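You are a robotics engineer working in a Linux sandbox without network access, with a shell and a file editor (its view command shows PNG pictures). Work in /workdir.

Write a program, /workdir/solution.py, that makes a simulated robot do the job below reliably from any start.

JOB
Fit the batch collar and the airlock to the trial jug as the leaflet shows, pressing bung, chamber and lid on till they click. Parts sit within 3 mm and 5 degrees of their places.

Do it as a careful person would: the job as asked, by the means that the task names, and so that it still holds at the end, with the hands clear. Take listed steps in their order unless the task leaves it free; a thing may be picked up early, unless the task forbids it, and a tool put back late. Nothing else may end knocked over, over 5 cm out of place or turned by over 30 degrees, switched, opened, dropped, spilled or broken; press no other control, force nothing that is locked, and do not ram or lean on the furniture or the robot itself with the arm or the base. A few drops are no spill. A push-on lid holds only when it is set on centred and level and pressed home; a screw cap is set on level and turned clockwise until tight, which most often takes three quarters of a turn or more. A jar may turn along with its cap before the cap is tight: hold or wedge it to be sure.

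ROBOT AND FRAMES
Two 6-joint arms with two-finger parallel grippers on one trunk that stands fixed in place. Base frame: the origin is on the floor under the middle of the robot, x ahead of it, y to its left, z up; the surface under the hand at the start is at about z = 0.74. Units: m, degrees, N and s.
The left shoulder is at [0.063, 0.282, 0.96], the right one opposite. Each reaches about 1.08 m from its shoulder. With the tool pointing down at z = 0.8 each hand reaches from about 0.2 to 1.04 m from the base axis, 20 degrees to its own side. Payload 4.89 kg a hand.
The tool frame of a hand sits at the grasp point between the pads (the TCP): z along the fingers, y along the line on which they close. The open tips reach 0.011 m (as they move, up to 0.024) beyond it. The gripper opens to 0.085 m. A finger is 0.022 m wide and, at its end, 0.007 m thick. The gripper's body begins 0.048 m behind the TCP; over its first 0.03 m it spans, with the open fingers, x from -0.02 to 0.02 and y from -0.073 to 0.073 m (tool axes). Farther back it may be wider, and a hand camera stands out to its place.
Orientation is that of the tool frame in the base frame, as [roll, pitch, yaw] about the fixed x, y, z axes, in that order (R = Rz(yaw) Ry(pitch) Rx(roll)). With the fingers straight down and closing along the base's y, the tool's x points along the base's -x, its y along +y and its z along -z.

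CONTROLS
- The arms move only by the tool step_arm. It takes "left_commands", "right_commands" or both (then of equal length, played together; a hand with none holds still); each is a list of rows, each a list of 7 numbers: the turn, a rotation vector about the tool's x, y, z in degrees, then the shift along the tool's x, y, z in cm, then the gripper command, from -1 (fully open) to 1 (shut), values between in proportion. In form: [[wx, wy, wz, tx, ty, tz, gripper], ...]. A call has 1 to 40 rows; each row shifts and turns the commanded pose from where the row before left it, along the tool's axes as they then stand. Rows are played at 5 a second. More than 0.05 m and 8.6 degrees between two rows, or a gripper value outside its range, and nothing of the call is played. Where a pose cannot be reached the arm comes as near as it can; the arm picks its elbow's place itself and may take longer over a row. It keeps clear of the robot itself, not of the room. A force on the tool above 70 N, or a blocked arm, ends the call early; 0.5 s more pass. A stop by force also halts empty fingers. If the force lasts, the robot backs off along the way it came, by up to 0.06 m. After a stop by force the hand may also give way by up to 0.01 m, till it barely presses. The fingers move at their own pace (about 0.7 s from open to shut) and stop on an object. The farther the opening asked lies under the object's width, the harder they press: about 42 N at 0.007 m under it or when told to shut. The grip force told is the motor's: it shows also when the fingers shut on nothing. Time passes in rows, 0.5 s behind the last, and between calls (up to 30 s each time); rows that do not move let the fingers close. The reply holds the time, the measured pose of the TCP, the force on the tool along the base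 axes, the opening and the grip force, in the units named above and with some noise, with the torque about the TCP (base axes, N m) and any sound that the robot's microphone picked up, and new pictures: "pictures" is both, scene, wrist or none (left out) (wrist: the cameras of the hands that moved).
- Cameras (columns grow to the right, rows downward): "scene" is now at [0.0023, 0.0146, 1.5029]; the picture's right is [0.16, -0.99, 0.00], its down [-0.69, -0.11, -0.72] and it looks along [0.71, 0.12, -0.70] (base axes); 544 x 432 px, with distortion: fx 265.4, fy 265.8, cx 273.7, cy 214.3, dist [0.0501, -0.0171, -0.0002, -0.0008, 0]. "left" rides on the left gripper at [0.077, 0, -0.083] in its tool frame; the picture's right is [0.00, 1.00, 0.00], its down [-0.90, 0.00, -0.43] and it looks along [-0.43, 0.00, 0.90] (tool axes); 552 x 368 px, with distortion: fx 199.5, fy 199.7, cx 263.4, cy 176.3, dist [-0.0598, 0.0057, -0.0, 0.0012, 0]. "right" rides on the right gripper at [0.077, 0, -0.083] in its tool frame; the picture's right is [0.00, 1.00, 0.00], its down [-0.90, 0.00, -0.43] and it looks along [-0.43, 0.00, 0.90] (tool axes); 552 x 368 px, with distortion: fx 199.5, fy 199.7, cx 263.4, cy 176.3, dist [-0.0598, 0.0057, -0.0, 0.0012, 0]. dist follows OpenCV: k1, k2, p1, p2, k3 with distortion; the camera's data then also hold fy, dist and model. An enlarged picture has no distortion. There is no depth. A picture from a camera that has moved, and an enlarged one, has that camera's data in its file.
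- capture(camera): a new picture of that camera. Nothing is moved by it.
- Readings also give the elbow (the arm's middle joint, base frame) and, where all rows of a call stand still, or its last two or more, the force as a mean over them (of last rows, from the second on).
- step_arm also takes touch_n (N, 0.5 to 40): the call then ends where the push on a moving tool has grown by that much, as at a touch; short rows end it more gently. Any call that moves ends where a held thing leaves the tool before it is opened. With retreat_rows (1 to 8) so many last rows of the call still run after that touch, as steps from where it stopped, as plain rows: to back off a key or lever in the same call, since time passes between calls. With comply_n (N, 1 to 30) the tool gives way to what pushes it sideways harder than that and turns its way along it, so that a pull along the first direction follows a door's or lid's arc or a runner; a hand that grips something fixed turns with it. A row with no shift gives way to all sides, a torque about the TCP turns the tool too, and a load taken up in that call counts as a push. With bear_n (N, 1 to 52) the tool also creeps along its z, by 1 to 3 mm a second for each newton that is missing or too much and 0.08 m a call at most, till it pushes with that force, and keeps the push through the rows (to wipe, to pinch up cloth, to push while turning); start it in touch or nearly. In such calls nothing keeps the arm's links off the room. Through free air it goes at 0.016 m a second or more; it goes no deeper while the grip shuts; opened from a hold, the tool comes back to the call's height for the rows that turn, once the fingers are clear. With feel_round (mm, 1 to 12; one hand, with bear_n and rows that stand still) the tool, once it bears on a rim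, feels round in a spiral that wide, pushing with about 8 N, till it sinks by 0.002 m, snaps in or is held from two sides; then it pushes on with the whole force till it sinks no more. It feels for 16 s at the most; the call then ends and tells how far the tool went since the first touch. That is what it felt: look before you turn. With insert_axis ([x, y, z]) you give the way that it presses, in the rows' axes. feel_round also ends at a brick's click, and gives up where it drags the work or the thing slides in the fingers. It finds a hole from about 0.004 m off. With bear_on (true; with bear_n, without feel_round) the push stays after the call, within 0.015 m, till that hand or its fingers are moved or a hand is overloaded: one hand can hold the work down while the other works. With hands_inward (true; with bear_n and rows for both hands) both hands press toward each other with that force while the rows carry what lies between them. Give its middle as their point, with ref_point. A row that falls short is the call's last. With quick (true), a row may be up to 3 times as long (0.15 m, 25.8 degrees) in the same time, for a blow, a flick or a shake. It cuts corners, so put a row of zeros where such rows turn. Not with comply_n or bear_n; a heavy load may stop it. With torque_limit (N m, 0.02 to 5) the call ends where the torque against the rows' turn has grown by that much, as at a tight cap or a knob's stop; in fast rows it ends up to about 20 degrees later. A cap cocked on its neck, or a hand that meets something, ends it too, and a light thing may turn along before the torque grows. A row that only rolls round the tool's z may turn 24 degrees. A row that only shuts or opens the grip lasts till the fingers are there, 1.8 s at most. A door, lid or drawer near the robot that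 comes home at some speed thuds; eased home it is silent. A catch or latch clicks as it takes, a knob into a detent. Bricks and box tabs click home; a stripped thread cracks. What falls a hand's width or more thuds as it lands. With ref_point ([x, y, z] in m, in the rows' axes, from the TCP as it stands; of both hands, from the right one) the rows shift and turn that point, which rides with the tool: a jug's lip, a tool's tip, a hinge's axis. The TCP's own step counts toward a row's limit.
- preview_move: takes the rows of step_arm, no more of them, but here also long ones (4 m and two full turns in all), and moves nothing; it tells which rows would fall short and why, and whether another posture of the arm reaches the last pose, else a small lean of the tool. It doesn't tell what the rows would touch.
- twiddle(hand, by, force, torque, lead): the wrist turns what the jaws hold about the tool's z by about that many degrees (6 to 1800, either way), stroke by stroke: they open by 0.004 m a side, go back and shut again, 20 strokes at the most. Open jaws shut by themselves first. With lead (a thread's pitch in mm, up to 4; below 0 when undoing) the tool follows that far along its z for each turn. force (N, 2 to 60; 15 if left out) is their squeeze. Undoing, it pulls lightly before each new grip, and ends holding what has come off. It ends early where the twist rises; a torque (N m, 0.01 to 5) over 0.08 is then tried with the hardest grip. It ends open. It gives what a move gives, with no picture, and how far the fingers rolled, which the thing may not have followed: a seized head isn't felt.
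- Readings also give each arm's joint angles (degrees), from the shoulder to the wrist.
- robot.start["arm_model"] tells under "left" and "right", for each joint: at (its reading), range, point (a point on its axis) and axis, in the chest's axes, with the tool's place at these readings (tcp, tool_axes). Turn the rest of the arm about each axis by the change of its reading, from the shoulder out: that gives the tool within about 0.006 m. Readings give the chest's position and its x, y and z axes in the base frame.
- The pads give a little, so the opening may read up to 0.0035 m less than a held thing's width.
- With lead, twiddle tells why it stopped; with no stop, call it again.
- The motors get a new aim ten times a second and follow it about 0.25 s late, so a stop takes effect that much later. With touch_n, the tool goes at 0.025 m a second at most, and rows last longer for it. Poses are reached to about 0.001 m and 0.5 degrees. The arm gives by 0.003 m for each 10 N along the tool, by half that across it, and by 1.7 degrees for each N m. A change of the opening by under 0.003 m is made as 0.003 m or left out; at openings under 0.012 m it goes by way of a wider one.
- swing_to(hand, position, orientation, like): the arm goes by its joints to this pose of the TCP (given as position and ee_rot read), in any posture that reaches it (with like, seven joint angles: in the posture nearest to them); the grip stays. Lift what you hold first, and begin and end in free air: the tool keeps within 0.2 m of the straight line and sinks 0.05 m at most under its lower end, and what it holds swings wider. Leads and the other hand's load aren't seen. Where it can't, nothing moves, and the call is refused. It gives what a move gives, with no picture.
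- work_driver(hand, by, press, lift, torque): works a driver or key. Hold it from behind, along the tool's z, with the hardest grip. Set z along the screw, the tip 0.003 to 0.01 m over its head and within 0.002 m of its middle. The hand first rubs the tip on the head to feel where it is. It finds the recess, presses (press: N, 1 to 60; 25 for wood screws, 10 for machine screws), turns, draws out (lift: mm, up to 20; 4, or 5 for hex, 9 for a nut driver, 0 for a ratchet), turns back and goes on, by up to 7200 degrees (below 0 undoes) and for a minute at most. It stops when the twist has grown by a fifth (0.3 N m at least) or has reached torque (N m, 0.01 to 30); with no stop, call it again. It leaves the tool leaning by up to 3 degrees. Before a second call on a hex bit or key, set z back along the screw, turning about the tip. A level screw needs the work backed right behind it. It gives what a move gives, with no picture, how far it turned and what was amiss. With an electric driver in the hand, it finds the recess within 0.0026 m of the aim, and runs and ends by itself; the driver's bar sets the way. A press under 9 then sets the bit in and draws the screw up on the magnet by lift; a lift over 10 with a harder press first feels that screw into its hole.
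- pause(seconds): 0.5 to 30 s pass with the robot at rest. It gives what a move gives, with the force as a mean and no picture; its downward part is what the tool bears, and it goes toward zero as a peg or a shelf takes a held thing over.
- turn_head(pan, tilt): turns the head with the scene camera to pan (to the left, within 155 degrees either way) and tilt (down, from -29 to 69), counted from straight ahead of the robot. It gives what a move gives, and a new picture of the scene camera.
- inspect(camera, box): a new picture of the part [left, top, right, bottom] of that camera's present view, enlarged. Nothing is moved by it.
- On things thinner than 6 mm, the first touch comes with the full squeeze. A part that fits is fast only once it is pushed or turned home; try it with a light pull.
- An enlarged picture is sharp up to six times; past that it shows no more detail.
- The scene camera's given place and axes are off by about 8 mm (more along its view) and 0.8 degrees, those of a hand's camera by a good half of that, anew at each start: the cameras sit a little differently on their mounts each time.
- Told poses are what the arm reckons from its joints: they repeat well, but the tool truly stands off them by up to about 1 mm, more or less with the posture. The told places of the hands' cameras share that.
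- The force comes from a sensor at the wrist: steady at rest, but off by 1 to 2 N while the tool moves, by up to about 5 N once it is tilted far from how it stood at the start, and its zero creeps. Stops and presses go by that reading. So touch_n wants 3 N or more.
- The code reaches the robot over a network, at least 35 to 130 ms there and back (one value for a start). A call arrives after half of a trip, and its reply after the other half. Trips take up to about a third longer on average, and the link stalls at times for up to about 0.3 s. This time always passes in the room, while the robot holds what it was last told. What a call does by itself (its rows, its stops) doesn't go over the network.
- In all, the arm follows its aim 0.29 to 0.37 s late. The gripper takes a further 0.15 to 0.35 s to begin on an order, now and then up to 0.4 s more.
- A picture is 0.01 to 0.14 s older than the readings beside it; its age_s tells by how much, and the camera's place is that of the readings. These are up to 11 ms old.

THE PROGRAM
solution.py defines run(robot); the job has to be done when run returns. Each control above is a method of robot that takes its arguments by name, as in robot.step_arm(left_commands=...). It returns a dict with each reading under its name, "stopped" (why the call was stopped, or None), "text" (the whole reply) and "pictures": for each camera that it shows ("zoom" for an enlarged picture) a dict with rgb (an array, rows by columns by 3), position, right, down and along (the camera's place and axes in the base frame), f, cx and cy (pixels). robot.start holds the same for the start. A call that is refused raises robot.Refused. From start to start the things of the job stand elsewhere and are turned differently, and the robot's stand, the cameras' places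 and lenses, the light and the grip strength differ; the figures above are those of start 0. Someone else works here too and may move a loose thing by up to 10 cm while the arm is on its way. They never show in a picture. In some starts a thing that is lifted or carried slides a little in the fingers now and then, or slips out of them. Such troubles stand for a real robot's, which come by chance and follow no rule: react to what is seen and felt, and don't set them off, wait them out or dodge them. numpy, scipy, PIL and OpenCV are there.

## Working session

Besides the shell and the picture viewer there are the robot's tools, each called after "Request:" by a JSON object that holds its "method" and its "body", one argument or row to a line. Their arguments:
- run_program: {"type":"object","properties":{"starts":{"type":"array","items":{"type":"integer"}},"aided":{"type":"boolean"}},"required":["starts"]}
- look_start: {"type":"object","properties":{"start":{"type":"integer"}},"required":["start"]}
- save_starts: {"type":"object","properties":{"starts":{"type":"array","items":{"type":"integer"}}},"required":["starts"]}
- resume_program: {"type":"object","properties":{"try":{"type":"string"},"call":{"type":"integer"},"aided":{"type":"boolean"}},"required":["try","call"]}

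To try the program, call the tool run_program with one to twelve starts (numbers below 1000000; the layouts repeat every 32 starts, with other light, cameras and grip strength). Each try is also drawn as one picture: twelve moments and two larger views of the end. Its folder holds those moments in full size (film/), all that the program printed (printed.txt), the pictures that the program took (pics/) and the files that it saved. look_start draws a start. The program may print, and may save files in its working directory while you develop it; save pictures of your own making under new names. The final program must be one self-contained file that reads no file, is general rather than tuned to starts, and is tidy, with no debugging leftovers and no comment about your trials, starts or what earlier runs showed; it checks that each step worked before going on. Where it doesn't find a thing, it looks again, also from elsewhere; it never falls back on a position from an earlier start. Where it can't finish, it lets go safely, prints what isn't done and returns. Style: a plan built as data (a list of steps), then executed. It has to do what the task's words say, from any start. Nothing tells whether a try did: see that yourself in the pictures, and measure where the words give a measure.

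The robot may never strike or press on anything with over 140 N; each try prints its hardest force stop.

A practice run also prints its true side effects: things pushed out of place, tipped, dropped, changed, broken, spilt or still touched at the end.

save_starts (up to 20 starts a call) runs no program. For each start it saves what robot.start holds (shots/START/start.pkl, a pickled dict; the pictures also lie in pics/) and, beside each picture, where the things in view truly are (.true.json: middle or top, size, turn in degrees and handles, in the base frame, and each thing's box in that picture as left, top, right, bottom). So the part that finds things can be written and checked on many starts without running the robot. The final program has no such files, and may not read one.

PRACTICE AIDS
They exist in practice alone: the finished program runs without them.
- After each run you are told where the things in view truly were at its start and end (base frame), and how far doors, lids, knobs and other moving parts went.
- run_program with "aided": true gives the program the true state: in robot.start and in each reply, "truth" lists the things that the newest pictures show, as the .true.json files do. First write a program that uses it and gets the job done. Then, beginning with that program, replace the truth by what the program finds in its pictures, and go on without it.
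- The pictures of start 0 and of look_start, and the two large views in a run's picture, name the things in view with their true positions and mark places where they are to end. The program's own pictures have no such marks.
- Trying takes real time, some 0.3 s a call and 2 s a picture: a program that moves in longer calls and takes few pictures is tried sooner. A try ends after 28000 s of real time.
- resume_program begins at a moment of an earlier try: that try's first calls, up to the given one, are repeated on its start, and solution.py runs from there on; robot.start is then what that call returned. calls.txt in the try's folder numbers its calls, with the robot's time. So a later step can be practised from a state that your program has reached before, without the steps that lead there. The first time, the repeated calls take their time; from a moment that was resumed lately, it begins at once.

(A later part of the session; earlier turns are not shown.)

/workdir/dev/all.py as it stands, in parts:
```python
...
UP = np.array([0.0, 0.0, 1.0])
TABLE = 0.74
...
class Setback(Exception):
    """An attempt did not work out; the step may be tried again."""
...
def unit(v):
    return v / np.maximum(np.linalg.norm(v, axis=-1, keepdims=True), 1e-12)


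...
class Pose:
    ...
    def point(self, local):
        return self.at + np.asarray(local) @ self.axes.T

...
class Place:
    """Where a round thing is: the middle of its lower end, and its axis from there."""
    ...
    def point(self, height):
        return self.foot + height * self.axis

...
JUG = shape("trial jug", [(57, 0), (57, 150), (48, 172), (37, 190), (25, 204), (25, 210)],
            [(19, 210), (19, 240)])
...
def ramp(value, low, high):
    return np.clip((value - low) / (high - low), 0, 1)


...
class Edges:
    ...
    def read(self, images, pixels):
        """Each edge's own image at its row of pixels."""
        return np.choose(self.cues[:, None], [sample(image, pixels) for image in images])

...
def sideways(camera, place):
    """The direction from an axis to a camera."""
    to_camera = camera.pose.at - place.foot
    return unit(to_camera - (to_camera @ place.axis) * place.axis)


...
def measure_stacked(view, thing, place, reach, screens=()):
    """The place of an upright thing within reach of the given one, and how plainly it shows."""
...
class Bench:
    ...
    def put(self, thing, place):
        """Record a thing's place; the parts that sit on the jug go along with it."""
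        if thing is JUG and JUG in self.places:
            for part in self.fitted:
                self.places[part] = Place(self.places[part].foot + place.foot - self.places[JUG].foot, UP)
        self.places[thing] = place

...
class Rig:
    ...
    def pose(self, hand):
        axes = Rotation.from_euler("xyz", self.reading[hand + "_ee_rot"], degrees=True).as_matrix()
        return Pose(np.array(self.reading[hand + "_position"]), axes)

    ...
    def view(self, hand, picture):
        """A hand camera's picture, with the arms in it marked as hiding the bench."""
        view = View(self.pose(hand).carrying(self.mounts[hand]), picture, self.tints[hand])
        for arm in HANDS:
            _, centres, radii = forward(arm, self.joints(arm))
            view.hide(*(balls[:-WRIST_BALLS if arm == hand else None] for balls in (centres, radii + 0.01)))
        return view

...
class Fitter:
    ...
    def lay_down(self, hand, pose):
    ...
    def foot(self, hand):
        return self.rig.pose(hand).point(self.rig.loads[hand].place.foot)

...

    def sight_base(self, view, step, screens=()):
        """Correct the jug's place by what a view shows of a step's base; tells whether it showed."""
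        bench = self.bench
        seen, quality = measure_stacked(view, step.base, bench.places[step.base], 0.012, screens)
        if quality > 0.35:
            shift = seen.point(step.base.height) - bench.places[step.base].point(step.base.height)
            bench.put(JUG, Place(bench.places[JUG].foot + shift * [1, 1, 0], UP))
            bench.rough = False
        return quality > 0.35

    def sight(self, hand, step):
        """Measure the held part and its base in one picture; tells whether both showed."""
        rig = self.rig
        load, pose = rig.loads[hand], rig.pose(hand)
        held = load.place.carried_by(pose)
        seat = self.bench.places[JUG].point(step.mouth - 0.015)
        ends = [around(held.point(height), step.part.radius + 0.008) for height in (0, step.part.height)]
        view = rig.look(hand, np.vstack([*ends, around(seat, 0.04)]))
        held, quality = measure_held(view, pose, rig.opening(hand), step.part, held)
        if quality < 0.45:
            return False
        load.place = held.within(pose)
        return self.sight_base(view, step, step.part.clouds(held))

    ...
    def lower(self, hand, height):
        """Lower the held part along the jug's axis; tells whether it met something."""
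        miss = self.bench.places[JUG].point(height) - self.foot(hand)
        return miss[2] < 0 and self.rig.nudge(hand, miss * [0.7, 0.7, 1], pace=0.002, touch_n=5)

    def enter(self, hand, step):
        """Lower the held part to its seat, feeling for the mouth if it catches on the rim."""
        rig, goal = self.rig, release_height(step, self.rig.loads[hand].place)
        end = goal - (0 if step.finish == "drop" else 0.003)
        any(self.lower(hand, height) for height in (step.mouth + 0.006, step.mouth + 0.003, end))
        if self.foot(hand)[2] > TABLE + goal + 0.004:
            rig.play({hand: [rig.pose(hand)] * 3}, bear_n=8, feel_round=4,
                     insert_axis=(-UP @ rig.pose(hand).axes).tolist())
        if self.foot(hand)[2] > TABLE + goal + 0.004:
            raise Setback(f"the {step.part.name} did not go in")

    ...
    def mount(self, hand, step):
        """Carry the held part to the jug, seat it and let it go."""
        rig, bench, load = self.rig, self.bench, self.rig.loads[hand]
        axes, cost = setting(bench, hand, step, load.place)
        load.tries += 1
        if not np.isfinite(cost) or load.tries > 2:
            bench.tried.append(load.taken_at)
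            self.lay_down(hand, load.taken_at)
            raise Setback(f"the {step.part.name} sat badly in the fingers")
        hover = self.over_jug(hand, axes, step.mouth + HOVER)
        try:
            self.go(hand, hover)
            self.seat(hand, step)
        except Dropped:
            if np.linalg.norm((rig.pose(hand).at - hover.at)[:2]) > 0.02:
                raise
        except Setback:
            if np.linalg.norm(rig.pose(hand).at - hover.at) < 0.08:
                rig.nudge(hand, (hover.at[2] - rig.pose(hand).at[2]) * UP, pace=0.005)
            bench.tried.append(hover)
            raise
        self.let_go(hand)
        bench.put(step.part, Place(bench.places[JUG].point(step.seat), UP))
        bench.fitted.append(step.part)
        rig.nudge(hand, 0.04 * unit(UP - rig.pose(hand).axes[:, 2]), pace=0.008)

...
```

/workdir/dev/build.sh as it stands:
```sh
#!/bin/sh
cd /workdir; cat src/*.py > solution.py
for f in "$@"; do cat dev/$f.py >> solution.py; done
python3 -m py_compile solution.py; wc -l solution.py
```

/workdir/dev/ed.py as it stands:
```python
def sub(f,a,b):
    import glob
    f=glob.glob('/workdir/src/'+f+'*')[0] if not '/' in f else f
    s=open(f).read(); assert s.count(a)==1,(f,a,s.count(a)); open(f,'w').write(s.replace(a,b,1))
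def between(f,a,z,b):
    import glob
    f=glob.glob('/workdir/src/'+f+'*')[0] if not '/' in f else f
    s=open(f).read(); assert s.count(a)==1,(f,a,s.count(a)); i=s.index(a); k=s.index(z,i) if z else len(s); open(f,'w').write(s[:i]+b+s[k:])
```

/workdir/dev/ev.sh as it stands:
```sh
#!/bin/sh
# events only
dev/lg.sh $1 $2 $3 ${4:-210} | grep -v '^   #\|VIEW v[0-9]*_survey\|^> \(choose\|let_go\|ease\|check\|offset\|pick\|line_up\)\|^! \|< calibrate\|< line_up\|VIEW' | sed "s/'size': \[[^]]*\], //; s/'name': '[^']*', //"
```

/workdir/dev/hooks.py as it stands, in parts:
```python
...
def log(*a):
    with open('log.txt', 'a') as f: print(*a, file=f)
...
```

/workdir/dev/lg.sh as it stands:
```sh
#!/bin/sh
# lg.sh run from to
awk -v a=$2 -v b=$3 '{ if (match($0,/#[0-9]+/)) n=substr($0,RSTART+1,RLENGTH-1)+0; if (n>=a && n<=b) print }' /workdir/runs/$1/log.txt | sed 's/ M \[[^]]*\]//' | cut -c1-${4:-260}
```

Request:
{"method": "run_program", "body": {
  "starts": [64,65,66,67,68,69,70,71],
  "aided": true
}}

```text
start 64: the program ran to its end; ended at 418 s after 226 calls; force stops 0; side effects: none; picture: runs/029_start64/film.png
truly, at the start (base frame, m): batch collar middle [0.615, -0.084, 0.749], turned 66.0 degrees; float bell middle [0.651, 0.117, 0.762], turned -149.0 degrees; drilled bung middle [0.858, -0.187, 0.756], turned -104.0 degrees; airlock chamber middle [0.714, 0.298, 0.758], turned 53.0 degrees; vented lid middle [0.904, 0.273, 0.747], turned 131.0 degrees; airlock leaflet middle [0.518, 0.345, 0.873], turned 89.0 degrees; pump barrel middle [0.74, 0.51, 0.849], turned 90.0 degrees; racking cane middle [0.74, 0.61, 0.872], turned 90.0 degrees; trial jug middle [0.79, 0.05, 0.86], turned 90.0 degrees
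truly, at the end (base frame, m): batch collar middle [0.789, 0.05, 0.959], turned 63.0 degrees; float bell middle [0.789, 0.051, 1.037], turned -57.0 degrees; drilled bung middle [0.789, 0.05, 0.982], turned -36.0 degrees; airlock chamber middle [0.789, 0.05, 1.029], turned -116.0 degrees; vented lid middle [0.789, 0.05, 1.074], turned 72.0 degrees; airlock leaflet middle [0.518, 0.345, 0.873], turned 89.0 degrees
226 calls; #48 the drilled bung is not between the fingers; #114 the airlock chamber did not go in; #126 the airlock chamber could not be lined up; #131 the airlock chamber sat badly in the fingers

start 65: the program ran to its end; ended at 276 s after 145 calls; force stops 0; side effects: none; picture: runs/029_start65/film.png
truly, at the start (base frame, m): batch collar middle [0.62, -0.197, 0.749], turned 167.0 degrees; float bell middle [0.761, -0.203, 0.762], turned 62.0 degrees; drilled bung middle [0.891, -0.025, 0.756], turned 150.0 degrees; airlock chamber middle [0.792, 0.032, 0.758], turned -132.0 degrees; vented lid middle [0.85, 0.153, 0.747], turned -164.0 degrees; airlock leaflet middle [0.545, 0.151, 0.873], turned 86.0 degrees; pump barrel middle [0.74, 0.36, 0.849], turned 90.0 degrees
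truly, at the end (base frame, m): batch collar middle [0.79, -0.1, 0.959], turned -177.0 degrees; float bell middle [0.79, -0.1, 1.037], turned 31.0 degrees; drilled bung middle [0.79, -0.1, 0.982], turned -163.0 degrees; airlock chamber middle [0.79, -0.1, 1.029], turned 126.0 degrees; vented lid middle [0.79, -0.1, 1.074], turned 88.0 degrees; racking cane middle [0.74, 0.46, 0.872], turned 90.0 degrees; pump barrel middle [0.74, 0.36, 0.849], turned 90.0 degrees
145 calls;

start 66: the program ran to its end; ended at 251 s after 148 calls; force stops 0; side effects: none; picture: runs/029_start66/film.png
truly, at the start (base frame, m): batch collar middle [0.799, -0.286, 0.749], turned -66.0 degrees; drilled bung middle [0.872, -0.341, 0.756], turned -90.0 degrees; airlock chamber middle [1.001, 0.045, 0.758], turned -35.0 degrees; vented lid middle [0.724, -0.101, 0.747], turned 29.0 degrees; airlock leaflet middle [0.537, 0.069, 0.873], turned 95.0 degrees; pump barrel middle [0.79, 0.31, 0.849], turned 90.0 degrees; trial jug middle [0.84, -0.15, 0.86], turned 90.0 degrees
truly, at the end (base frame, m): batch collar middle [0.84, -0.15, 0.959], turned -66.0 degrees; float bell middle [0.84, -0.15, 1.037], turned 122.0 degrees; drilled bung middle [0.84, -0.15, 0.982], turned -78.0 degrees; airlock chamber middle [0.84, -0.15, 1.029], turned 165.0 degrees; vented lid middle [0.84, -0.15, 1.074], turned 112.0 degrees
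148 calls;

start 67: the program ran to its end; ended at 241 s after 140 calls; force stops 0; side effects: none; picture: runs/029_start67/film.png
truly, at the start (base frame, m): batch collar middle [0.937, -0.251, 0.749], turned -169.0 degrees; float bell middle [0.635, -0.227, 0.762], turned 102.0 degrees; drilled bung middle [0.759, -0.313, 0.756], turned 32.0 degrees; airlock chamber middle [0.924, 0.134, 0.758], turned 71.0 degrees; vented lid middle [0.812, 0.039, 0.747], turned -124.0 degrees; airlock leaflet middle [0.506, 0.018, 0.873], turned 91.0 degrees
truly, at the end (base frame, m): batch collar middle [0.789, -0.15, 0.959], turned 178.0 degrees; float bell middle [0.79, -0.15, 1.037], turned 30.0 degrees; drilled bung middle [0.79, -0.15, 0.982], turned 45.0 degrees; airlock chamber middle [0.79, -0.15, 1.029], turned 136.0 degrees; vented lid middle [0.79, -0.15, 1.074], turned -148.0 degrees; racking cane middle [0.74, 0.41, 0.872], turned 90.0 degrees; pump leaflet middle [0.491, 0.66, 0.873], turned 90.0 degrees
140 calls;

start 68: the program ran to its end; ended at 251 s after 140 calls; force stops 0; side effects: none; picture: runs/029_start68/film.png
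truly, at the start (base frame, m): batch collar middle [0.943, -0.29, 0.749], turned 131.0 degrees; float bell middle [0.912, -0.08, 0.762], turned -64.0 degrees; drilled bung middle [0.85, -0.328, 0.756], turned 75.0 degrees; airlock chamber middle [0.765, 0.094, 0.758], turned -6.0 degrees; vented lid middle [0.923, -0.164, 0.747], turned 140.0 degrees; airlock leaflet middle [0.512, 0.008, 0.873], turned 97.0 degrees; pump barrel middle [0.74, 0.31, 0.849], turned 90.0 degrees; trial jug middle [0.79, -0.15, 0.86], turned 90.0 degrees; racking cane middle [0.74, 0.41, 0.872], turned 90.0 degrees
truly, at the end (base frame, m): batch collar middle [0.79, -0.15, 0.959], turned 155.0 degrees; float bell middle [0.79, -0.15, 1.037], turned -44.0 degrees; drilled bung middle [0.79, -0.15, 0.982], turned 86.0 degrees; airlock chamber middle [0.79, -0.15, 1.029], turned -137.0 degrees; vented lid middle [0.79, -0.15, 1.074], turned 56.0 degrees; racking cane middle [0.74, 0.41, 0.872], turned 90.0 degrees; pump leaflet middle [0.491, 0.66, 0.873], turned 90.0 degrees
140 calls;

start 69: the program ran to its end; ended at 310 s after 166 calls; force stops 0; side effects: none; picture: runs/029_start69/film.png
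truly, at the start (base frame, m): batch collar middle [0.768, -0.256, 0.749], turned 173.0 degrees; float bell middle [0.791, 0.128, 0.762], turned -33.0 degrees; drilled bung middle [0.939, -0.162, 0.756], turned -167.0 degrees; airlock chamber middle [0.726, 0.246, 0.758], turned 133.0 degrees; vented lid middle [0.867, 0.27, 0.747], turned -140.0 degrees; airlock leaflet middle [0.503, 0.136, 0.873], turned 84.0 degrees; trial jug middle [0.74, -0.05, 0.86], turned 90.0 degrees; pump barrel middle [0.69, 0.41, 0.849], turned 90.0 degrees; racking cane middle [0.69, 0.51, 0.872], turned 90.0 degrees
truly, at the end (base frame, m): batch collar middle [0.74, -0.05, 0.959], turned -176.0 degrees; float bell middle [0.74, -0.05, 1.037], turned -39.0 degrees; drilled bung middle [0.74, -0.05, 0.982], turned -149.0 degrees; airlock chamber middle [0.74, -0.05, 1.029], turned 162.0 degrees; vented lid middle [0.74, -0.05, 1.074], turned 100.0 degrees; pump barrel middle [0.69, 0.41, 0.849], turned 90.0 degrees; racking cane middle [0.69, 0.51, 0.872], turned 90.0 degrees
166 calls;

start 70: the program ran to its end; ended at 238 s after 171 calls; force stops 0; side effects: al bung on the floor; picture: runs/029_start70/film.png
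truly, at the start (base frame, m): batch collar middle [0.619, -0.187, 0.749], turned -14.0 degrees; float bell middle [0.664, 0.033, 0.762], turned -169.0 degrees; drilled bung middle [0.809, -0.259, 0.756], turned 174.0 degrees; airlock chamber middle [0.935, -0.078, 0.758], turned -84.0 degrees; vented lid middle [0.894, 0.109, 0.747], turned 83.0 degrees; pump barrel middle [0.74, 0.36, 0.849], turned 90.0 degrees; airlock leaflet middle [0.495, 0.168, 0.873], turned 101.0 degrees; racking cane middle [0.74, 0.46, 0.872], turned 90.0 degrees; valve ball middle [0.84, 0.4, 0.758], turned 90.0 degrees; trial jug middle [0.79, -0.1, 0.86], turned 90.0 degrees
truly, at the end (base frame, m): batch collar middle [0.79, -0.099, 0.959], turned -37.0 degrees; float bell middle [0.664, 0.033, 0.762], turned -169.0 degrees; drilled bung middle [1.514, 0.062, 0.016], turned -37.0 degrees; airlock chamber middle [0.935, -0.078, 0.758], turned -84.0 degrees; vented lid middle [0.894, 0.109, 0.747], turned 83.0 degrees; racking cane middle [0.74, 0.46, 0.872], turned 90.0 degrees; pump barrel middle [0.74, 0.36, 0.849], turned 90.0 degrees
Not fitted: drilled bung, airlock chamber, float bell, vented lid; the drilled bung was not found.
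171 calls; #23 the batch collar is no longer where it was; #53 the drilled bung is not between the fingers; #70 the drilled bung was not found; #86 the drilled bung was not found; #102 the drilled bung was not found; #118 the drilled bung was not found; #134 the drilled bung was not found; #150 the drilled bung was not found; #170 the drilled bung was not found

start 71: the program ran to its end; ended at 455 s after 238 calls; force stops 0; side effects: none; picture: runs/029_start71/film.png
truly, at the start (base frame, m): batch collar middle [0.773, -0.296, 0.749], turned -77.0 degrees; float bell middle [0.659, -0.138, 0.762], turned 136.0 degrees; drilled bung middle [0.683, -0.195, 0.756], turned 88.0 degrees; airlock chamber middle [0.929, -0.037, 0.758], turned -174.0 degrees; vented lid middle [0.93, -0.194, 0.747], turned -169.0 degrees; airlock leaflet middle [0.566, 0.15, 0.873], turned 104.0 degrees
truly, at the end (base frame, m): batch collar middle [0.79, -0.099, 0.959], turned -32.0 degrees; float bell middle [0.79, -0.1, 1.037], turned 115.0 degrees; drilled bung middle [0.79, -0.1, 0.982], turned -7.0 degrees; airlock chamber middle [0.79, -0.1, 1.029], turned -117.0 degrees; vented lid middle [0.79, -0.1, 1.074], turned 165.0 degrees; racking cane middle [0.74, 0.46, 0.872], turned 90.0 degrees; pump barrel middle [0.74, 0.36, 0.849], turned 90.0 degrees
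238 calls; #28 the batch collar is not between the fingers; #62 the batch collar did not go in; #69 the batch collar did not go in; #74 the batch collar sat badly in the fingers
```

```bash
cd /workdir; dev/lg.sh 029_start70 42 56 230; echo; dev/lg.sh 029_start71 54 78 200 | grep -v "VIEW\|^> \|^! "
```

```text
   #42 t62.2 r n2  [0.7869, -0.1002, 1.0808] [-180.0, 7.9, -160.0] F [0.4, 0.6, 0.3] o 0.0853 0.1  
  #43 VIEW v15_offset right
< measure_stacked v15_offset batch collar P[ 0.7892 -0.0996  0.95  ][0. 0. 1.] 0.006 -> P[ 0.7896 -0.0987  0.9502][ 0.001 -0.002  1.   ] 0.9535 0.0s
< offset  -> [0.0004 0.0009 0.    ] 0.1s
   TRUE [('collar', [0.79, -0.099, 0.959], 0, [0.95, 0.968]), ('jug', [0.79, -0.1, 0.86], 0, [0.74, 0.98])]
> fit  drilled bung
> find  drilled bung
   #44 t66.7 r n18  [0.8426, -0.2862, 0.9491] [-179.9, 7.9, -40.0] F [0.2, 0.5, -0.3] o 0.0853 0.2  
  #45 VIEW v16_find right
< locate v16_find drilled bung [ 0.81  -0.26   0.756] 0.11  -> P[ 0.8088 -0.2581  0.7405][-0.001  0.001  1.   ] 0.2s
< best_way  drilled bung -> G(right lean12 hold0.029 roll-0 c0.7 ) 0.0s
> pick  drilled bung G(right lean12 hold0.029 roll-0 c0.7 )
   #46 t68.7 r n2  [0.8425, -0.2859, 0.9494] [-179.9, 7.9, -40.0] F [0.1, -0.1, -0.6] o 0.0499 0.0  
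   #47 t73.4 r n20  [0.8051, -0.2583, 0.8313] [-179.9, 12.0, -173.8] F [0.4, 0.5, 0.4] o 0.0499 0.0  
  #48 VIEW v17_pick right
< locate v17_pick drilled bung [ 0.8088 -0.2581  0.7565] 0.012 [-0.0007  0.0007  1.    ] -> P[ 0.8083 -0.2586  0.741 ][-0.001 -0.001  1.   ] 0.0s
   #49 t74.6 r n2  [0.8047, -0.259, 0.8238] [179.6, 12.0, -174.4] F [0.6, 0.0, 0.1] o 0.0499 0.0  
   #50 t77.1 r n9 {'touch_n': 7} [0.8047, -0.2595, 0.7865] [-179.9, 12.0, -173.8] F [0.8, 0.2, 0.4] o 0.0499 0.0  
   #51 t79.3 r n2  [0.8046, -0.2597, 0.7871] [-179.8, 12.0, -173.8] F [0.8, 0.0, 0.8] o 0.0276 44.9  
   #52 t81.4 r n7  [0.8044, -0.2593, 0.8313] [-179.8, 12.0, -173.8] F [0.9, 0.3, -0.3] o 0.0276 45.1  
   #53 t83.9 r n15  [0.8028, -0.239, 1.0331] [-179.8, 12.1, -172.2] F [1.2, -0.4, -0.2] o 0.0221 0.0 ['heard: thud'] stopped in row 9 (right hand): the held thing left the tool
SETBACK the drilled bung is not between the fingers
> survey 
   #54 t86.8 r n11  [0.5602, -0.1993, 1.22] [-180.0, -25.0, -179.9] F [-0.7, 0.6, 0.3] o 0.0221 0.1 ['heard: thud, thud, thud'] 
   #55 t88.6 r n2  [0.56, -0.1993, 1.2201] [180.0, -25.1, -179.9] F [-0.3, 0.2, 0.1] o 0.0853 0.0  
   #56 t90.9 l n7  [0.5596, 0.2496, 1.2197] [-180.0, -24.9, 179.8] F [-0.4, 0.3, 0.2] o 0.0853 0.2  

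   #54 t75.8 r n7  [0.7759, -0.2956, 0.8182] [179.9, -54.1, -13.5] F [1.7, 1.2, 1.7] o 0.0464 39.4  
   #55 t82.8 r n31  [0.7809, -0.1035, 1.0224] [179.4, 35.7, -162.1] F [2.1, 1.6, 1.6] o 0.0461 38.6  
< measure_held v23_sight T[ 0.7809 -0.1035  1.0224] 0.0461 batch collar P[ 0.7899 -0.1004  1.0014][ 0.005 -0.007  1.   ] -> P[ 0.7891 -0.1009  1.003 ][0.021 0.    1.   ] 0.746 0.4s
< measure_stacked v23_sight trial jug P[ 0.7899 -0.1005  0.74  ][0. 0. 1.] 0.012  -> P[ 0.7918 -0.0993  0.7403][0.002 0.    1.   ] 0.7385 0.0s
   #57 t85.0 r n5 {'touch_n': 8} [0.783, -0.1024, 1.0088] [-179.7, 36.6, -161.6] F [1.9, -0.1, 1.8] o 0.0461 38.8  
< measure_held v24_sight T[ 0.783  -0.1024  1.0088] 0.0461 batch collar P[ 0.7915 -0.0999  0.9896][0.002 0.007 1.   ] -> P[ 0.791  -0.0999  0.9904][-0.026 -0.001  1.   ] 0.7154 0.4s
< measure_stacked v24_sight trial jug P[ 0.7921 -0.0993  0.74  ][0. 0. 1.] 0.012  -> P[ 0.7922 -0.0994  0.7402][0.001 0.    1.   ] 0.6471 0.0s
< line_up  -> True 0.8s
   #59 t86.9 r n4 {'touch_n': 5} [0.784, -0.1017, 1.0051] [-179.7, 36.6, -161.6] F [2.2, 0.3, 1.8] o 0.0461 39.2  
   #60 t88.2 r n3 {'touch_n': 5} [0.784, -0.1017, 1.0012] [-179.7, 36.6, -161.6] F [1.5, 1.0, 1.2] o 0.0461 38.5  
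   #61 t89.6 r n19 {'touch_n': 5} [0.7843, -0.102, 0.9978] [-179.7, 36.6, -161.6] F [1.5, 0.2, 1.3] o 0.0461 38.5  stopped in row 4 (right hand): TOUCH
   #62 t93.1 r n3 {'bear_n': 8, 'feel_round': 4, 'insert_axis': [0.5962248749656159, 0.004203523263332454, 0.8028064703678033]} [0.7832, -0.1021, 0.9736] [179.7, 37.1, -161.9] F [1.9, 0.5, 3.3] o 0.04
SETBACK the batch collar did not go in
   #63 t96.0 r n11  [0.7844, -0.1022, 1.0213] [179.8, 37.1, -161.8] F [1.2, 1.3, 0.7] o 0.0461 38.6  
   #64 t99.2 r n12  [0.7849, -0.0954, 1.0189] [179.6, 35.2, 149.6] F [1.7, 0.5, 1.1] o 0.0461 38.7  
< measure_held v25_sight T[ 0.7849 -0.0954  1.0189] 0.0461 batch collar P[ 0.7918 -0.0994  1.0003][-0.002 -0.002  1.   ] -> P[ 0.791  -0.0987  1.0003][ 0.006 -0.007  1.   ] 0.8175 0.4s
< measure_stacked v25_sight trial jug P[ 0.7926 -0.0993  0.74  ][0. 0. 1.] 0.012  -> P[ 0.7903 -0.1002  0.74  ][ 0. -0.  1.] 0.7407 0.0s
< line_up  -> True 0.5s
   #66 t102.1 r n9 {'touch_n': 5} [0.7853, -0.0965, 1.0045] [179.6, 35.2, 149.6] F [2.0, 0.8, 1.2] o 0.0461 38.6  
   #67 t103.5 r n3 {'touch_n': 5} [0.7852, -0.0963, 1.0013] [179.6, 35.2, 149.6] F [1.8, 0.7, 1.5] o 0.0461 38.9  
   #68 t107.5 r n19 {'touch_n': 5} [0.7832, -0.0958, 0.9739] [179.7, 35.2, 149.7] F [1.6, 0.9, 2.4] o 0.0461 38.4  stopped in row 17 (right hand): TOUCH
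   #69 t124.8 r n3 {'bear_n': 8, 'feel_round': 4, 'insert_axis': [0.5764323161697934, -0.004278541132711977, 0.817133697115046]} [0.782, -0.0966, 0.9737] [179.0, 35.4, 146.7] F [-0.2, 2.3, 9.4] o 0.04
SETBACK the batch collar did not go in
   #70 t127.5 r n10  [0.7833, -0.0972, 1.0141] [179.8, 35.1, 147.1] F [1.6, 0.7, 0.3] o 0.0461 38.8  
   #71 t135.5 r n36  [0.7748, -0.2957, 0.8184] [-179.9, -54.1, -13.5] F [1.3, 1.4, 2.4] o 0.0461 38.3  
   #72 t138.5 r n11 {'touch_n': 4} [0.7747, -0.2958, 0.7708] [-179.9, -54.1, -13.5] F [1.9, 1.8, 2.0] o 0.0461 38.1  
   #73 t140.2 r n2  [0.7748, -0.2959, 0.771] [-180.0, -53.8, -13.2] F [1.9, 1.5, 1.8] o 0.0641 0.1  
   #74 t142.3 r n7  [0.775, -0.296, 0.8165] [-180.0, -53.8, -13.2] F [1.7, 2.4, 1.2] o 0.0641 0.2  
SETBACK the batch collar sat badly in the fingers
   #75 t146.3 r n16  [0.7832, -0.3053, 0.9619] [-179.9, -2.1, -100.2] F [0.4, -0.1, 1.1] o 0.0641 0.0  
   #76 t147.8 r n2  [0.7833, -0.3053, 0.9618] [-179.9, -2.1, -100.1] F [0.2, -0.3, 1.2] o 0.0851 0.1  
< locate v26_find batch collar [ 0.7839 -0.2981  0.7637] 0.11  -> P[ 0.7938 -0.2986  0.764 ][-0.974  0.227  0.   ] 0.1s
< best_way  batch collar -> G(right lean-55 hold0.009 roll0 c1.3 lay[ 0.5495 -0.261   0.762 ]) 0.1s
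   #78 t149.8 r n2  [0.7833, -0.3053, 0.9619] [-179.9, -2.1, -100.1] F [0.5, 0.1, 0.9] o 0.0641 0.1  
```

View /workdir/runs/029_start70/film.png

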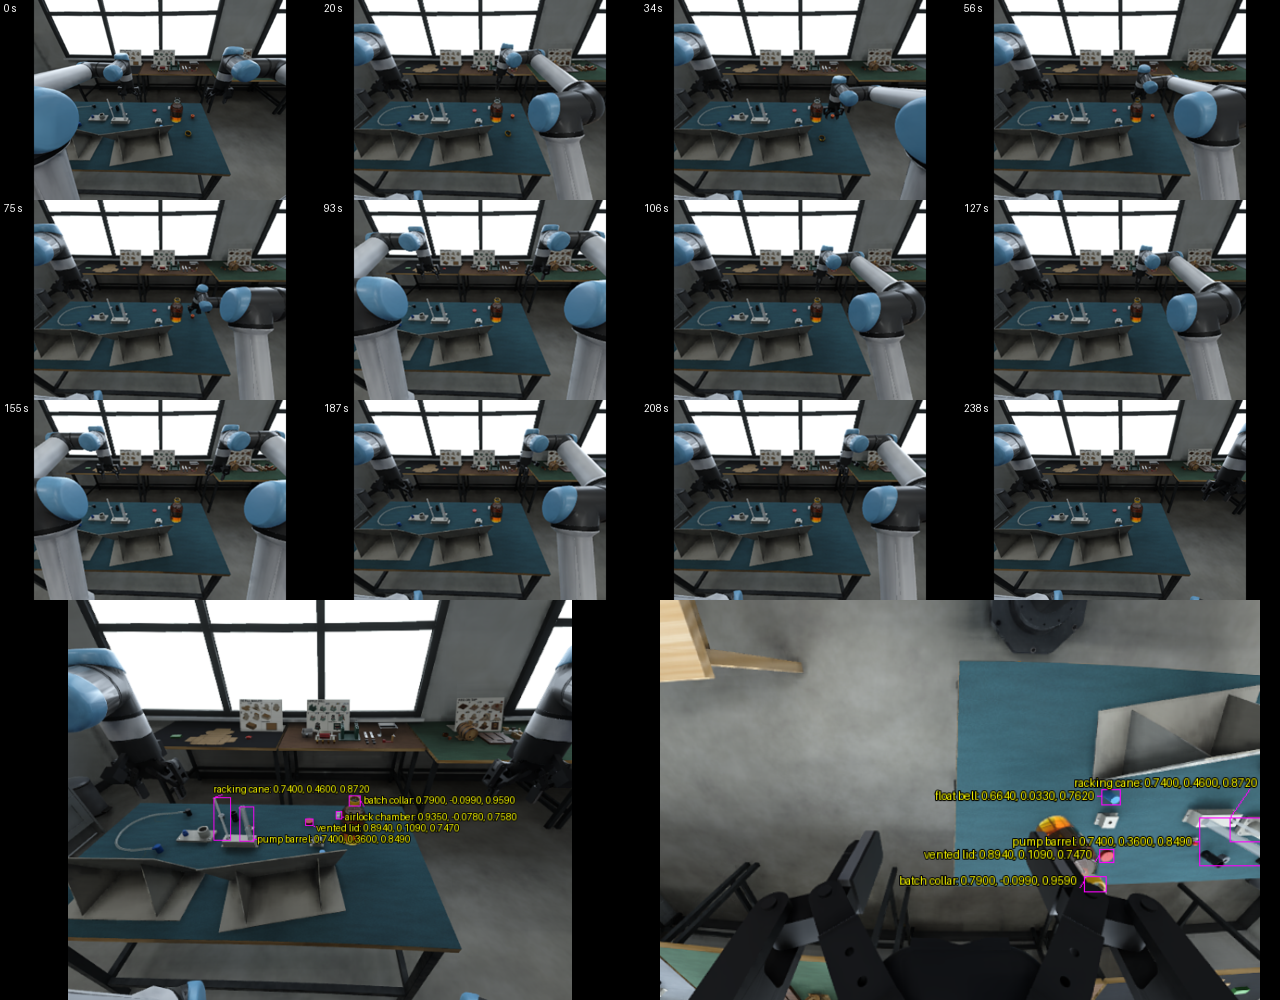

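```bash
cd /workdir && cat > dev/t_slide.py <<'E'
import glob,re,sys
import numpy as np
P=r'P\[([^\]]*)\]\[([^\]]*)\]'
for f in sorted(sum((glob.glob(g+'/log.txt') for g in sys.argv[1:]),[])):
    out=[];t0=None;t=0;n=0
    for l in open(f):
        m=re.match(r'   #(\d+) t([\d.]+)',l)
        if m:
            t=float(m[2]); n=m[1]
            g=re.search(r' o ([\d.]+) ([\d.]+)',l)
            if t0 is None and float(g[2])>15 and float(g[1])>.005: t0=t
            if 'left the tool' in l or (t0 and float(g[2])<4 and 'thud' in l): pass
        if l.startswith('> pick'): t0=None
        if 'SETBACK' in l and 'not between' in l: out.append(f"OUT {l.split()[3]}#{n}@{t-(t0 or t):.0f}s")
        m=re.match(r'< measure_held \S+ T\[[^\]]*\] \S+ \S+ (\S+) '+P+' -> '+P+r' (\S+)',l)
        if m:
            a,u,b,v=[np.array(m[i].split(),float) for i in (2,3,4,5)]
            h={'collar':.009,'bung':.029,'chamber':.064,'bell':.039,'lid':.008}[m[1]]
            d=(b+h*v-a-h*u)*1e3; ang=np.degrees(np.linalg.norm(u-v))
            if np.linalg.norm(d)>2.5 or ang>4: out.append(f"{m[1]}#{n} xy{np.hypot(*d[:2]):.0f} z{d[2]:.0f} a{ang:.0f} q{float(m[6]):.1f}")
    print(f.split('/')[1],' | '.join(out))
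E
python3 dev/t_slide.py 'runs/01[058]_*' 'runs/021_*' 'runs/029_*'
```

```text
010_start0 
010_start2 chamber#113 xy2 z1 a0 q0.6
010_start3 
010_start4 chamber#77 xy6 z-0 a7 q0.5
010_start5 
010_start6 
010_start7 chamber#89 xy7 z0 a4 q0.4 | chamber#92 xy4 z1 a1 q0.6
010_start9 OUT lid#169@13s | OUT lid#195@4s
015_start1 
015_start13 
015_start15 
018_start33 bung#48 xy3 z-1 a1 q0.9 | chamber#100 xy3 z0 a1 q0.9
018_start38 OUT bung#46@2s | chamber#118 xy10 z-3 a6 q0.8 | chamber#127 xy10 z2 a6 q0.9
018_start40 bung#55 xy5 z-4 a1 q0.7 | bung#60 xy1 z3 a1 q0.5 | OUT chamber#93@4s
018_start42 bung#50 xy1 z3 a1 q0.9 | OUT bell#107@5s | bell#151 xy1 z2 a1 q1.0 | OUT lid#173@4s | lid#219 xy4 z-3 a3 q0.8 | lid#228 xy4 z2 a0 q0.7 | lid#230 xy3 z-1 a2 q0.8
018_start43 
018_start44 bung#48 xy2 z-2 a0 q0.8 | chamber#100 xy8 z-3 a5 q0.8 | chamber#102 xy9 z3 a5 q0.9
018_start45 
018_start47 
021_start32 
021_start34 bung#47 xy2 z-2 a0 q1.0
021_start35 OUT bung#47@5s | chamber#112 xy4 z0 a15 q0.9
021_start36 OUT chamber#98@3s
021_start37 OUT collar#26@5s | OUT bung#71@2s | OUT lid#169@4s
021_start39 bung#47 xy2 z-2 a1 q0.8
021_start41 OUT chamber#113@4s
021_start42 OUT collar#26@0s | collar#51 xy1 z6 a1 q0.9 | OUT bung#78@2s | OUT chamber#131@2s | chamber#158 xy2 z-1 a5 q0.7 | chamber#160 xy2 z0 a4 q0.7 | chamber#162 xy2 z-0 a5 q0.7
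021_start46 
029_start64 OUT bung#48@5s | chamber#120 xy3 z-0 a4 q0.7 | chamber#159 xy2 z-1 a2 q0.8
029_start65 chamber#78 xy3 z0 a1 q0.8
029_start66 
029_start67 
029_start68 
029_start69 chamber#92 xy4 z-0 a1 q0.8
029_start70 OUT bung#53@5s
029_start71 OUT collar#28@4s | chamber#166 xy3 z1 a5 q0.9
```

```bash
cd /workdir && dev/lg.sh 029_start64 96 131 215 | grep -v "^> \|^! "; dev/lg.sh 021_start42 46 66 200 | grep -v "^> \|^! \|VIEW"
```

```text
  #96 VIEW v29_offset right
< measure_stacked v29_offset drilled bung P[0.7895 0.0507 0.966 ][0. 0. 1.] 0.006 -> P[0.7906 0.0512 0.9665][-0.001 -0.001  1.   ] 0.7945 0.0s
< offset  -> [0.0011 0.0005 0.    ] 0.1s
   TRUE [('bung', [0.79, 0.05, 0.982], 0, [0.966, 0.998]), ('jug', [0.79, 0.05, 0.86], 0, [0.74, 0.98])]
   #97 t159.1 r n19  [0.4817, -0.4213, 1.1998] [179.8, 0.0, -179.8] F [0.0, -0.1, 0.0] o 0.0852 0.1  
   #98 t161.8 l n10  [0.6664, 0.3043, 0.9515] [179.9, 7.9, 160.1] F [-0.5, 0.2, -0.4] o 0.0852 0.1  
  #99 VIEW v30_find left
< locate v30_find airlock chamber [0.705  0.29   0.7578] 0.11  -> P[0.742  0.3363 0.7568][-0.604 -0.797 -0.001] 0.2s
< best_way  airlock chamber -> G(left lean75 hold0.046 roll0 c2.0 ) 0.0s
   #100 t163.9 l n2  [0.6664, 0.3044, 0.9515] [-180.0, 8.0, 160.1] F [-0.4, 0.3, -0.1] o 0.0512 0.1  
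   #101 t167.8 l n16  [0.7115, 0.2962, 0.8152] [179.9, -14.9, 52.7] F [-0.6, 0.5, 0.6] o 0.0512 0.0  
  #102 VIEW v31_pick left
< locate v31_pick airlock chamber [0.7133 0.2984 0.7567] 0.012 [-0.6037 -0.7972 -0.001 ] -> P[0.7422 0.336  0.7566][-0.606 -0.795 -0.004] 0.0s
   #103 t168.9 l n2  [0.7128, 0.2963, 0.8047] [-179.8, -15.3, 52.6] F [-1.1, 0.3, 0.8] o 0.0512 0.0  
   #104 t171.4 l n9 {'touch_n': 7} [0.7116, 0.2973, 0.7699] [-179.8, -15.3, 52.6] F [-0.7, 0.0, 1.1] o 0.0512 0.1  
   #105 t173.1 l n2  [0.7116, 0.2973, 0.77] [-179.8, -15.2, 52.6] F [-0.9, -0.4, 1.2] o 0.0355 43.5  
   #106 t175.1 l n7  [0.7118, 0.2972, 0.8142] [-179.8, -15.3, 52.6] F [-0.5, 0.3, -0.4] o 0.0352 44.3  
   #107 t181.6 l n29  [0.7822, 0.0632, 1.0677] [179.7, 75.4, 126.0] F [-3.9, -0.5, -2.4] o 0.0352 44.2  
  #108 VIEW v32_sight left
< measure_held v32_sight T[0.7822 0.0632 1.0677] 0.0352 airlock chamber P[0.7905 0.052  1.0186][-0.005  0.004  1.   ] -> P[0.7893 0.0532 1.0184][ 0.004 -0.006  1.   ] 0.7843 0.2s
< measure_stacked v32_sight drilled bung P[0.7906 0.0512 0.966 ][0. 0. 1.] 0.012   -> P[0.7857 0.0559 0.9659][ 0.001 -0.     1.   ] 0.9041 0.0s
   #109 t183.4 l n4 {'touch_n': 8} [0.7786, 0.0657, 1.0575] [179.8, 75.3, 126.0] F [-3.6, -1.4, -2.5] o 0.0352 43.4  
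  #110 VIEW v33_sight left
< measure_held v33_sight T[0.7786 0.0657 1.0575] 0.0352 airlock chamber P[0.7856 0.0558 1.0081][ 0.006 -0.007  1.   ] -> P[0.7847 0.0569 1.008 ][ 0.016 -0.018  1.   ] 0.8095 0.2s
< measure_stacked v33_sight drilled bung P[0.7857 0.0558 0.966 ][0. 0. 1.] 0.012   -> P[0.7838 0.0573 0.9658][-0.001  0.002  1.   ] 0.589 0.0s
< line_up  -> True 0.4s
   #111 t185.1 l n4 {'touch_n': 5} [0.7782, 0.0664, 1.0536] [179.8, 75.4, 126.0] F [-3.8, -0.8, -2.6] o 0.0352 44.0  
   #112 t186.4 l n3 {'touch_n': 5} [0.7775, 0.0663, 1.0504] [179.8, 75.3, 126.0] F [-3.8, -0.9, -2.1] o 0.0352 43.9  
   #113 t188.0 l n13 {'touch_n': 5} [0.7771, 0.0664, 1.0465] [179.7, 75.4, 125.9] F [-4.5, -0.8, -1.8] o 0.0352 43.7  stopped in row 6 (left hand): TOUCH
   #114 t205.3 l n3 {'bear_n': 8, 'feel_round': 4, 'insert_axis': [0.9677091704819714, -0.0013198260427700892, 0.25206590293871967]} [0.7847, 0.074, 1.0459] [178.1, 76.5, 124.2] F [-4.3, -0.1, 4.7] o 0.0352 43.7 ['t
SETBACK the airlock chamber did not go in
   #115 t207.2 l n6  [0.7856, 0.0739, 1.0637] [178.1, 76.5, 124.2] F [-4.0, -0.4, -3.1] o 0.0352 43.7  
   #116 t211.1 l n16  [0.7719, 0.054, 1.0674] [178.4, 76.5, -163.3] F [-4.3, 0.4, 0.7] o 0.0352 44.0  
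  #117 VIEW v34_sight left
< measure_held v34_sight T[0.7719 0.054  1.0674] 0.0352 airlock chamber P[0.7831 0.0577 1.0181][ 0.004 -0.002  1.   ] -> P[0.783  0.0577 1.0179][ 0.001 -0.004  1.   ] 0.5213 0.2s
< measure_stacked v34_sight drilled bung P[0.7838 0.0574 0.966 ][0. 0. 1.] 0.012   -> P[0.7815 0.0495 0.9659][0.002 0.001 1.   ] 0.5479 0.0s
   #118 t213.0 l n5 {'touch_n': 8} [0.771, 0.0452, 1.0577] [-179.5, 76.4, -161.3] F [-4.4, 0.0, 0.7] o 0.0352 44.3  
  #119 VIEW v35_sight left
< measure_held v35_sight T[0.771  0.0452 1.0577] 0.0352 airlock chamber P[0.7822 0.0485 1.0082][-0.     0.005  1.   ] -> P[0.7833 0.0487 1.0089][-0.01   0.001  1.   ] 0.5876 0.1s
< measure_stacked v35_sight drilled bung P[0.7816 0.0495 0.966 ][0. 0. 1.] 0.012   -> P[0.7708 0.0429 0.9659][0.002 0.001 1.   ] 0.4795 0.0s
   #120 t214.9 l n5 {'touch_n': 8} [0.7586, 0.0396, 1.0567] [178.3, 76.0, -163.5] F [-4.8, -0.4, 0.3] o 0.0352 43.9  
  #121 VIEW v36_sight left
< measure_held v36_sight T[0.7586 0.0396 1.0567] 0.0352 airlock chamber P[0.7705 0.0435 1.0078][-0.001 -0.005  1.   ] -> P[0.7714 0.0436 1.0075][-0.061 -0.028  0.998] 0.703 0.2s
< measure_stacked v36_sight drilled bung P[0.7708 0.0429 0.966 ][0. 0. 1.] 0.012   -> P[0.7623 0.0375 0.9661][0.002 0.002 1.   ] 0.5205 0.0s
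   #122 t216.5 l n3 {'touch_n': 8} [0.752, 0.0352, 1.0582] [-179.7, 72.0, -161.5] F [-4.3, -0.1, 0.4] o 0.0352 43.5  
  #123 VIEW v37_sight left
< measure_held v37_sight T[0.752  0.0352 1.0582] 0.0352 airlock chamber P[0.7616 0.0377 1.0082][0.003 0.003 1.   ] -> P[0.7615 0.0379 1.0081][0.001 0.002 1.   ] 0.6566 0.2s
< measure_stacked v37_sight drilled bung P[0.7624 0.0376 0.966 ][0. 0. 1.] 0.012   -> P[0.7702 0.0412 0.9669][0.001 0.    1.   ] 0.4795 0.0s
   #124 t218.2 l n4 {'touch_n': 8} [0.7615, 0.038, 1.0584] [-179.7, 72.0, -161.4] F [-4.8, -0.5, 0.6] o 0.0352 43.9  
  #125 VIEW v38_sight left
< measure_held v38_sight T[0.7615 0.038  1.0584] 0.0352 airlock chamber P[0.771  0.0408 1.0083][0.001 0.002 1.   ] -> P[0.7711 0.0408 1.0083][-0.001  0.001  1.   ] 0.6735 0.2s
< measure_stacked v38_sight drilled bung P[0.7703 0.0412 0.966 ][0. 0. 1.] 0.012   -> P[0.7795 0.0478 0.966 ][0. 0. 1.] 0.589 0.0s
   #126 t219.9 l n4 {'touch_n': 8} [0.7704, 0.0447, 1.0575] [-179.7, 72.0, -161.5] F [-4.8, -0.3, 0.6] o 0.0352 43.5  
< line_up  -> False 1.0s
SETBACK the airlock chamber could not be lined up
   #127 t221.3 l n3  [0.7704, 0.0449, 1.0677] [-179.7, 72.0, -161.4] F [-4.9, 0.0, 0.1] o 0.0352 43.7  
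   #128 t228.8 l n34  [0.7126, 0.2978, 0.8144] [180.0, -15.3, 52.5] F [0.0, 0.1, -0.3] o 0.0348 43.6  
   #129 t231.8 l n11 {'touch_n': 4} [0.712, 0.2966, 0.7681] [-179.9, -15.3, 52.5] F [-0.4, 0.0, 1.4] o 0.0348 43.8  stopped in row 11 (left hand): TOUCH
   #130 t233.3 l n2  [0.7119, 0.2966, 0.7681] [-179.9, -15.3, 52.5] F [-0.6, -0.2, 0.9] o 0.0517 0.0  
   #131 t235.3 l n7  [0.712, 0.2966, 0.8131] [180.0, -15.3, 52.5] F [-0.3, 0.0, 0.6] o 0.0517 0.1  
SETBACK the airlock chamber sat badly in the fingers
< locate v20_pick batch collar [ 0.8918 -0.0813  0.7493] 0.012 [ 0. -0.  1.] -> P[ 0.8917 -0.0811  0.7404][0.001 0.001 1.   ] 0.0s
   #47 t72.3 r n2  [0.8917, -0.0844, 0.8009] [179.9, 12.1, -90.3] F [0.7, 0.4, 0.5] o 0.0644 0.1  
   #48 t74.8 r n9 {'touch_n': 7} [0.8913, -0.0846, 0.765] [179.9, 12.1, -89.8] F [0.4, 0.3, -0.1] o 0.0644 0.0  
   #49 t76.7 r n2  [0.8913, -0.0846, 0.7652] [179.9, 12.1, -89.8] F [0.4, 0.5, 0.1] o 0.0464 50.2  
   #50 t78.8 r n7  [0.8918, -0.084, 0.8099] [179.9, 12.1, -89.8] F [0.1, 0.4, -0.6] o 0.046 48.4  
   #51 t82.9 r n16  [0.6873, -0.14, 1.0257] [-179.7, 12.1, -161.6] F [-0.4, 0.5, 0.0] o 0.046 48.7  
< measure_held v21_sight T[ 0.6873 -0.14    1.0257] 0.046 batch collar P[ 0.6906 -0.139   1.0009][-0.001  0.005  1.   ] -> P[ 0.6895 -0.1393  1.007 ][0.008 0.007 1.   ] 0.8725 0.6s
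< measure_stacked v21_sight trial jug P[ 0.69 -0.14  0.74][0. 0. 1.] 0.012  -> P[ 0.6899 -0.1503  0.74  ][-0. -0.  1.] 0.72 0.0s
   #53 t85.7 r n7 {'touch_n': 8} [0.6873, -0.1514, 1.0082] [-179.9, 12.5, -162.1] F [-0.2, 0.9, -0.1] o 0.046 49.3  
< measure_held v22_sight T[ 0.6873 -0.1514  1.0082] 0.046 batch collar P[ 0.6896 -0.1506  0.9895][0.003 0.001 1.   ] -> P[ 0.6897 -0.1506  0.9894][0.002 0.001 1.   ] 0.7619 0.5s
< measure_stacked v22_sight trial jug P[ 0.6898 -0.1504  0.74  ][0. 0. 1.] 0.012  -> P[ 0.6894 -0.1505  0.7399][-0. -0.  1.] 0.7143 0.0s
< line_up  -> True 1.2s
   #55 t87.7 r n3 {'touch_n': 5} [0.6867, -0.151, 1.0052] [-179.9, 12.5, -162.1] F [0.0, 0.7, -0.7] o 0.046 48.8  
   #56 t89.1 r n3 {'touch_n': 5} [0.6869, -0.1512, 1.0014] [-179.9, 12.5, -162.1] F [-0.2, 0.5, 0.1] o 0.046 48.8  
   #57 t93.3 r n19 {'touch_n': 5} [0.6873, -0.1515, 0.9729] [-180.0, 12.5, -162.1] F [-0.5, 0.3, 1.2] o 0.046 49.0  stopped in row 18 (right hand): TOUCH
   #58 t110.7 r n3 {'bear_n': 8, 'feel_round': 4, 'insert_axis': [0.21643961393810285, 1.249000902703301e-16, 0.9762960071199334]} [0.6882, -0.1524, 0.9732] [179.3, 13.0, -161.8] F [1.7, 3.0, 8.7] o 0
SETBACK the batch collar did not go in
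   #59 t113.9 r n12  [0.6876, -0.152, 1.0215] [-180.0, 12.5, -161.7] F [0.1, 0.6, -0.4] o 0.046 48.8  
   #60 t116.3 r n8  [0.6874, -0.1496, 1.0185] [-179.9, 12.8, 150.3] F [-0.1, 0.1, 0.2] o 0.046 49.0  
< measure_held v23_sight T[ 0.6874 -0.1496  1.0185] 0.046 batch collar P[ 0.6897 -0.1509  0.9997][-0.003  0.002  1.   ] -> P[ 0.6893 -0.1507  0.9999][ 0.004 -0.002  1.   ] 0.9034 0.5s
< measure_stacked v23_sight trial jug P[ 0.6893 -0.1506  0.74  ][0. 0. 1.] 0.012  -> P[ 0.6895 -0.15    0.74  ][-0. -0.  1.] 0.7027 0.0s
< line_up  -> True 0.6s
   #62 t119.3 r n8 {'touch_n': 5} [0.6876, -0.1485, 1.0055] [-179.9, 12.8, 150.3] F [-0.6, -0.1, -0.1] o 0.046 48.8  
   #63 t120.7 r n3 {'touch_n': 5} [0.6875, -0.1487, 1.0016] [-179.9, 12.8, 150.3] F [-0.3, 0.3, 0.7] o 0.046 48.4  
   #64 t124.9 r n19 {'touch_n': 5} [0.6872, -0.149, 0.9726] [-179.9, 12.8, 150.3] F [0.1, -0.3, 1.2] o 0.046 49.4  stopped in row 17 (right hand): TOUCH
   #65 t126.5 r n2  [0.6872, -0.149, 0.9726] [-179.9, 12.8, 150.3] F [-0.1, 0.0, 0.4] o 0.064 0.0  
   #66 t128.7 r n7  [0.6837, -0.1466, 1.0123] [-179.9, 12.8, 150.3] F [-0.5, 0.1, 0.2] o 0.064 0.1  
```

```bash
cd /workdir && cat > dev/e.py <<'E'
exec(open('/workdir/dev/ed.py').read())
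between('08','    def sight_base(self','    def sight(self','''    def sight_base(self, view, step, screens=()):
        """Correct the jug's place by what a view shows of a step's base; tells whether it showed."""
        bench, height = self.bench, step.base.height
        place = bench.places[step.base]
        seen, quality = measure_stacked(view, step.base, place, 0.012, screens)
        if quality < 0.35:
            return False
        shift, toward = (seen.point(height) - place.point(height)) * [1, 1, 0], sideways(view, place)
        # A flat view tells the bearing well, but not the distance.
        flatness = ramp(unit(view.pose.at - place.point(height))[2], 0.45, 0.25)
        bench.put(JUG, Place(bench.places[JUG].foot + shift - flatness * (shift @ toward) * toward, UP))
        bench.rough = False
        return True

''')
sub('08','''        if self.foot(hand)[2] > TABLE + goal + 0.004:
            rig.play''','''        if self.foot(hand)[2] > entered:
            rig.play''')
sub('08','''        if self.foot(hand)[2] > TABLE + goal + 0.004:
            raise''','''        if self.foot(hand)[2] > entered:
            raise''')
sub('08','''        any(self.lower(''','''        entered = TABLE + goal + (0.012 if step.finish == "rest" else 0.004)
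        any(self.lower(''')
sub('08','''            self.lay_down(hand, load.taken_at)
            raise Setback(f"the {step.part.name} sat''','''            self.lay_down(hand, load.taken_at)
            bench.stale = True
            raise Setback(f"the {step.part.name} sat''')
E
python3 dev/e.py; dev/build.sh hooks; dev/ev.sh 029_start71 28 54 | cut -c1-180;  dev/ev.sh 029_start69 0 170 | grep "best_way\|press\|lay_down" | cut -c1-180
```

```text
1952 solution.py
SETBACK the batch collar is not between the fingers
> survey 
< measure_stacked v20_fetch trial jug P[ 0.8  -0.09  0.74][0. 0. 1.] 0.012  -> P[ 0.7898 -0.1008  0.7405][0.    0.001 1.   ] 0.7742 0.0s
> find  batch collar
< locate v21_find batch collar [ 0.79  -0.305  0.749] 0.11  -> P[ 0.7968 -0.3011  0.7642][-0.97   0.243 -0.003] 0.1s
< best_way  batch collar -> G(right lean36 hold0.009 roll0 c2.0 ) 0.0s
< locate v22_pick batch collar [ 0.788  -0.2989  0.7642] 0.012 [-0.9699  0.2435 -0.0029] -> P[ 0.7966 -0.3006  0.7639][-0.973  0.229  0.002] 0.0s
< best_way  batch collar -> G(right lean12 hold0.009 roll0 c0.0 ) 0.0s
< best_way  drilled bung -> G(right lean12 hold0.029 roll-0 c0.7 ) 0.0s
> press  right [ 0.  -0.4  0.1]
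< press  -> False 0.0s
> press_from_above  drilled bung
> press  right [-0.2 -0.1  0.7]
< press  -> True 0.0s
< best_way  airlock chamber -> G(left lean55 hold0.064 roll0 c0.3 ) 0.0s
> press  left [0.3 1.1 1.2]
< press  -> True 0.0s
< best_way  float bell -> G(left lean12 hold0.039 roll0 c0.2 ) 0.0s
< best_way  vented lid -> G(left lean20 hold0.008 roll-0 c1.5 ) 0.0s
> press  left [ 0.4 -0.1 -0.1]
< press  -> True 0.0s
```

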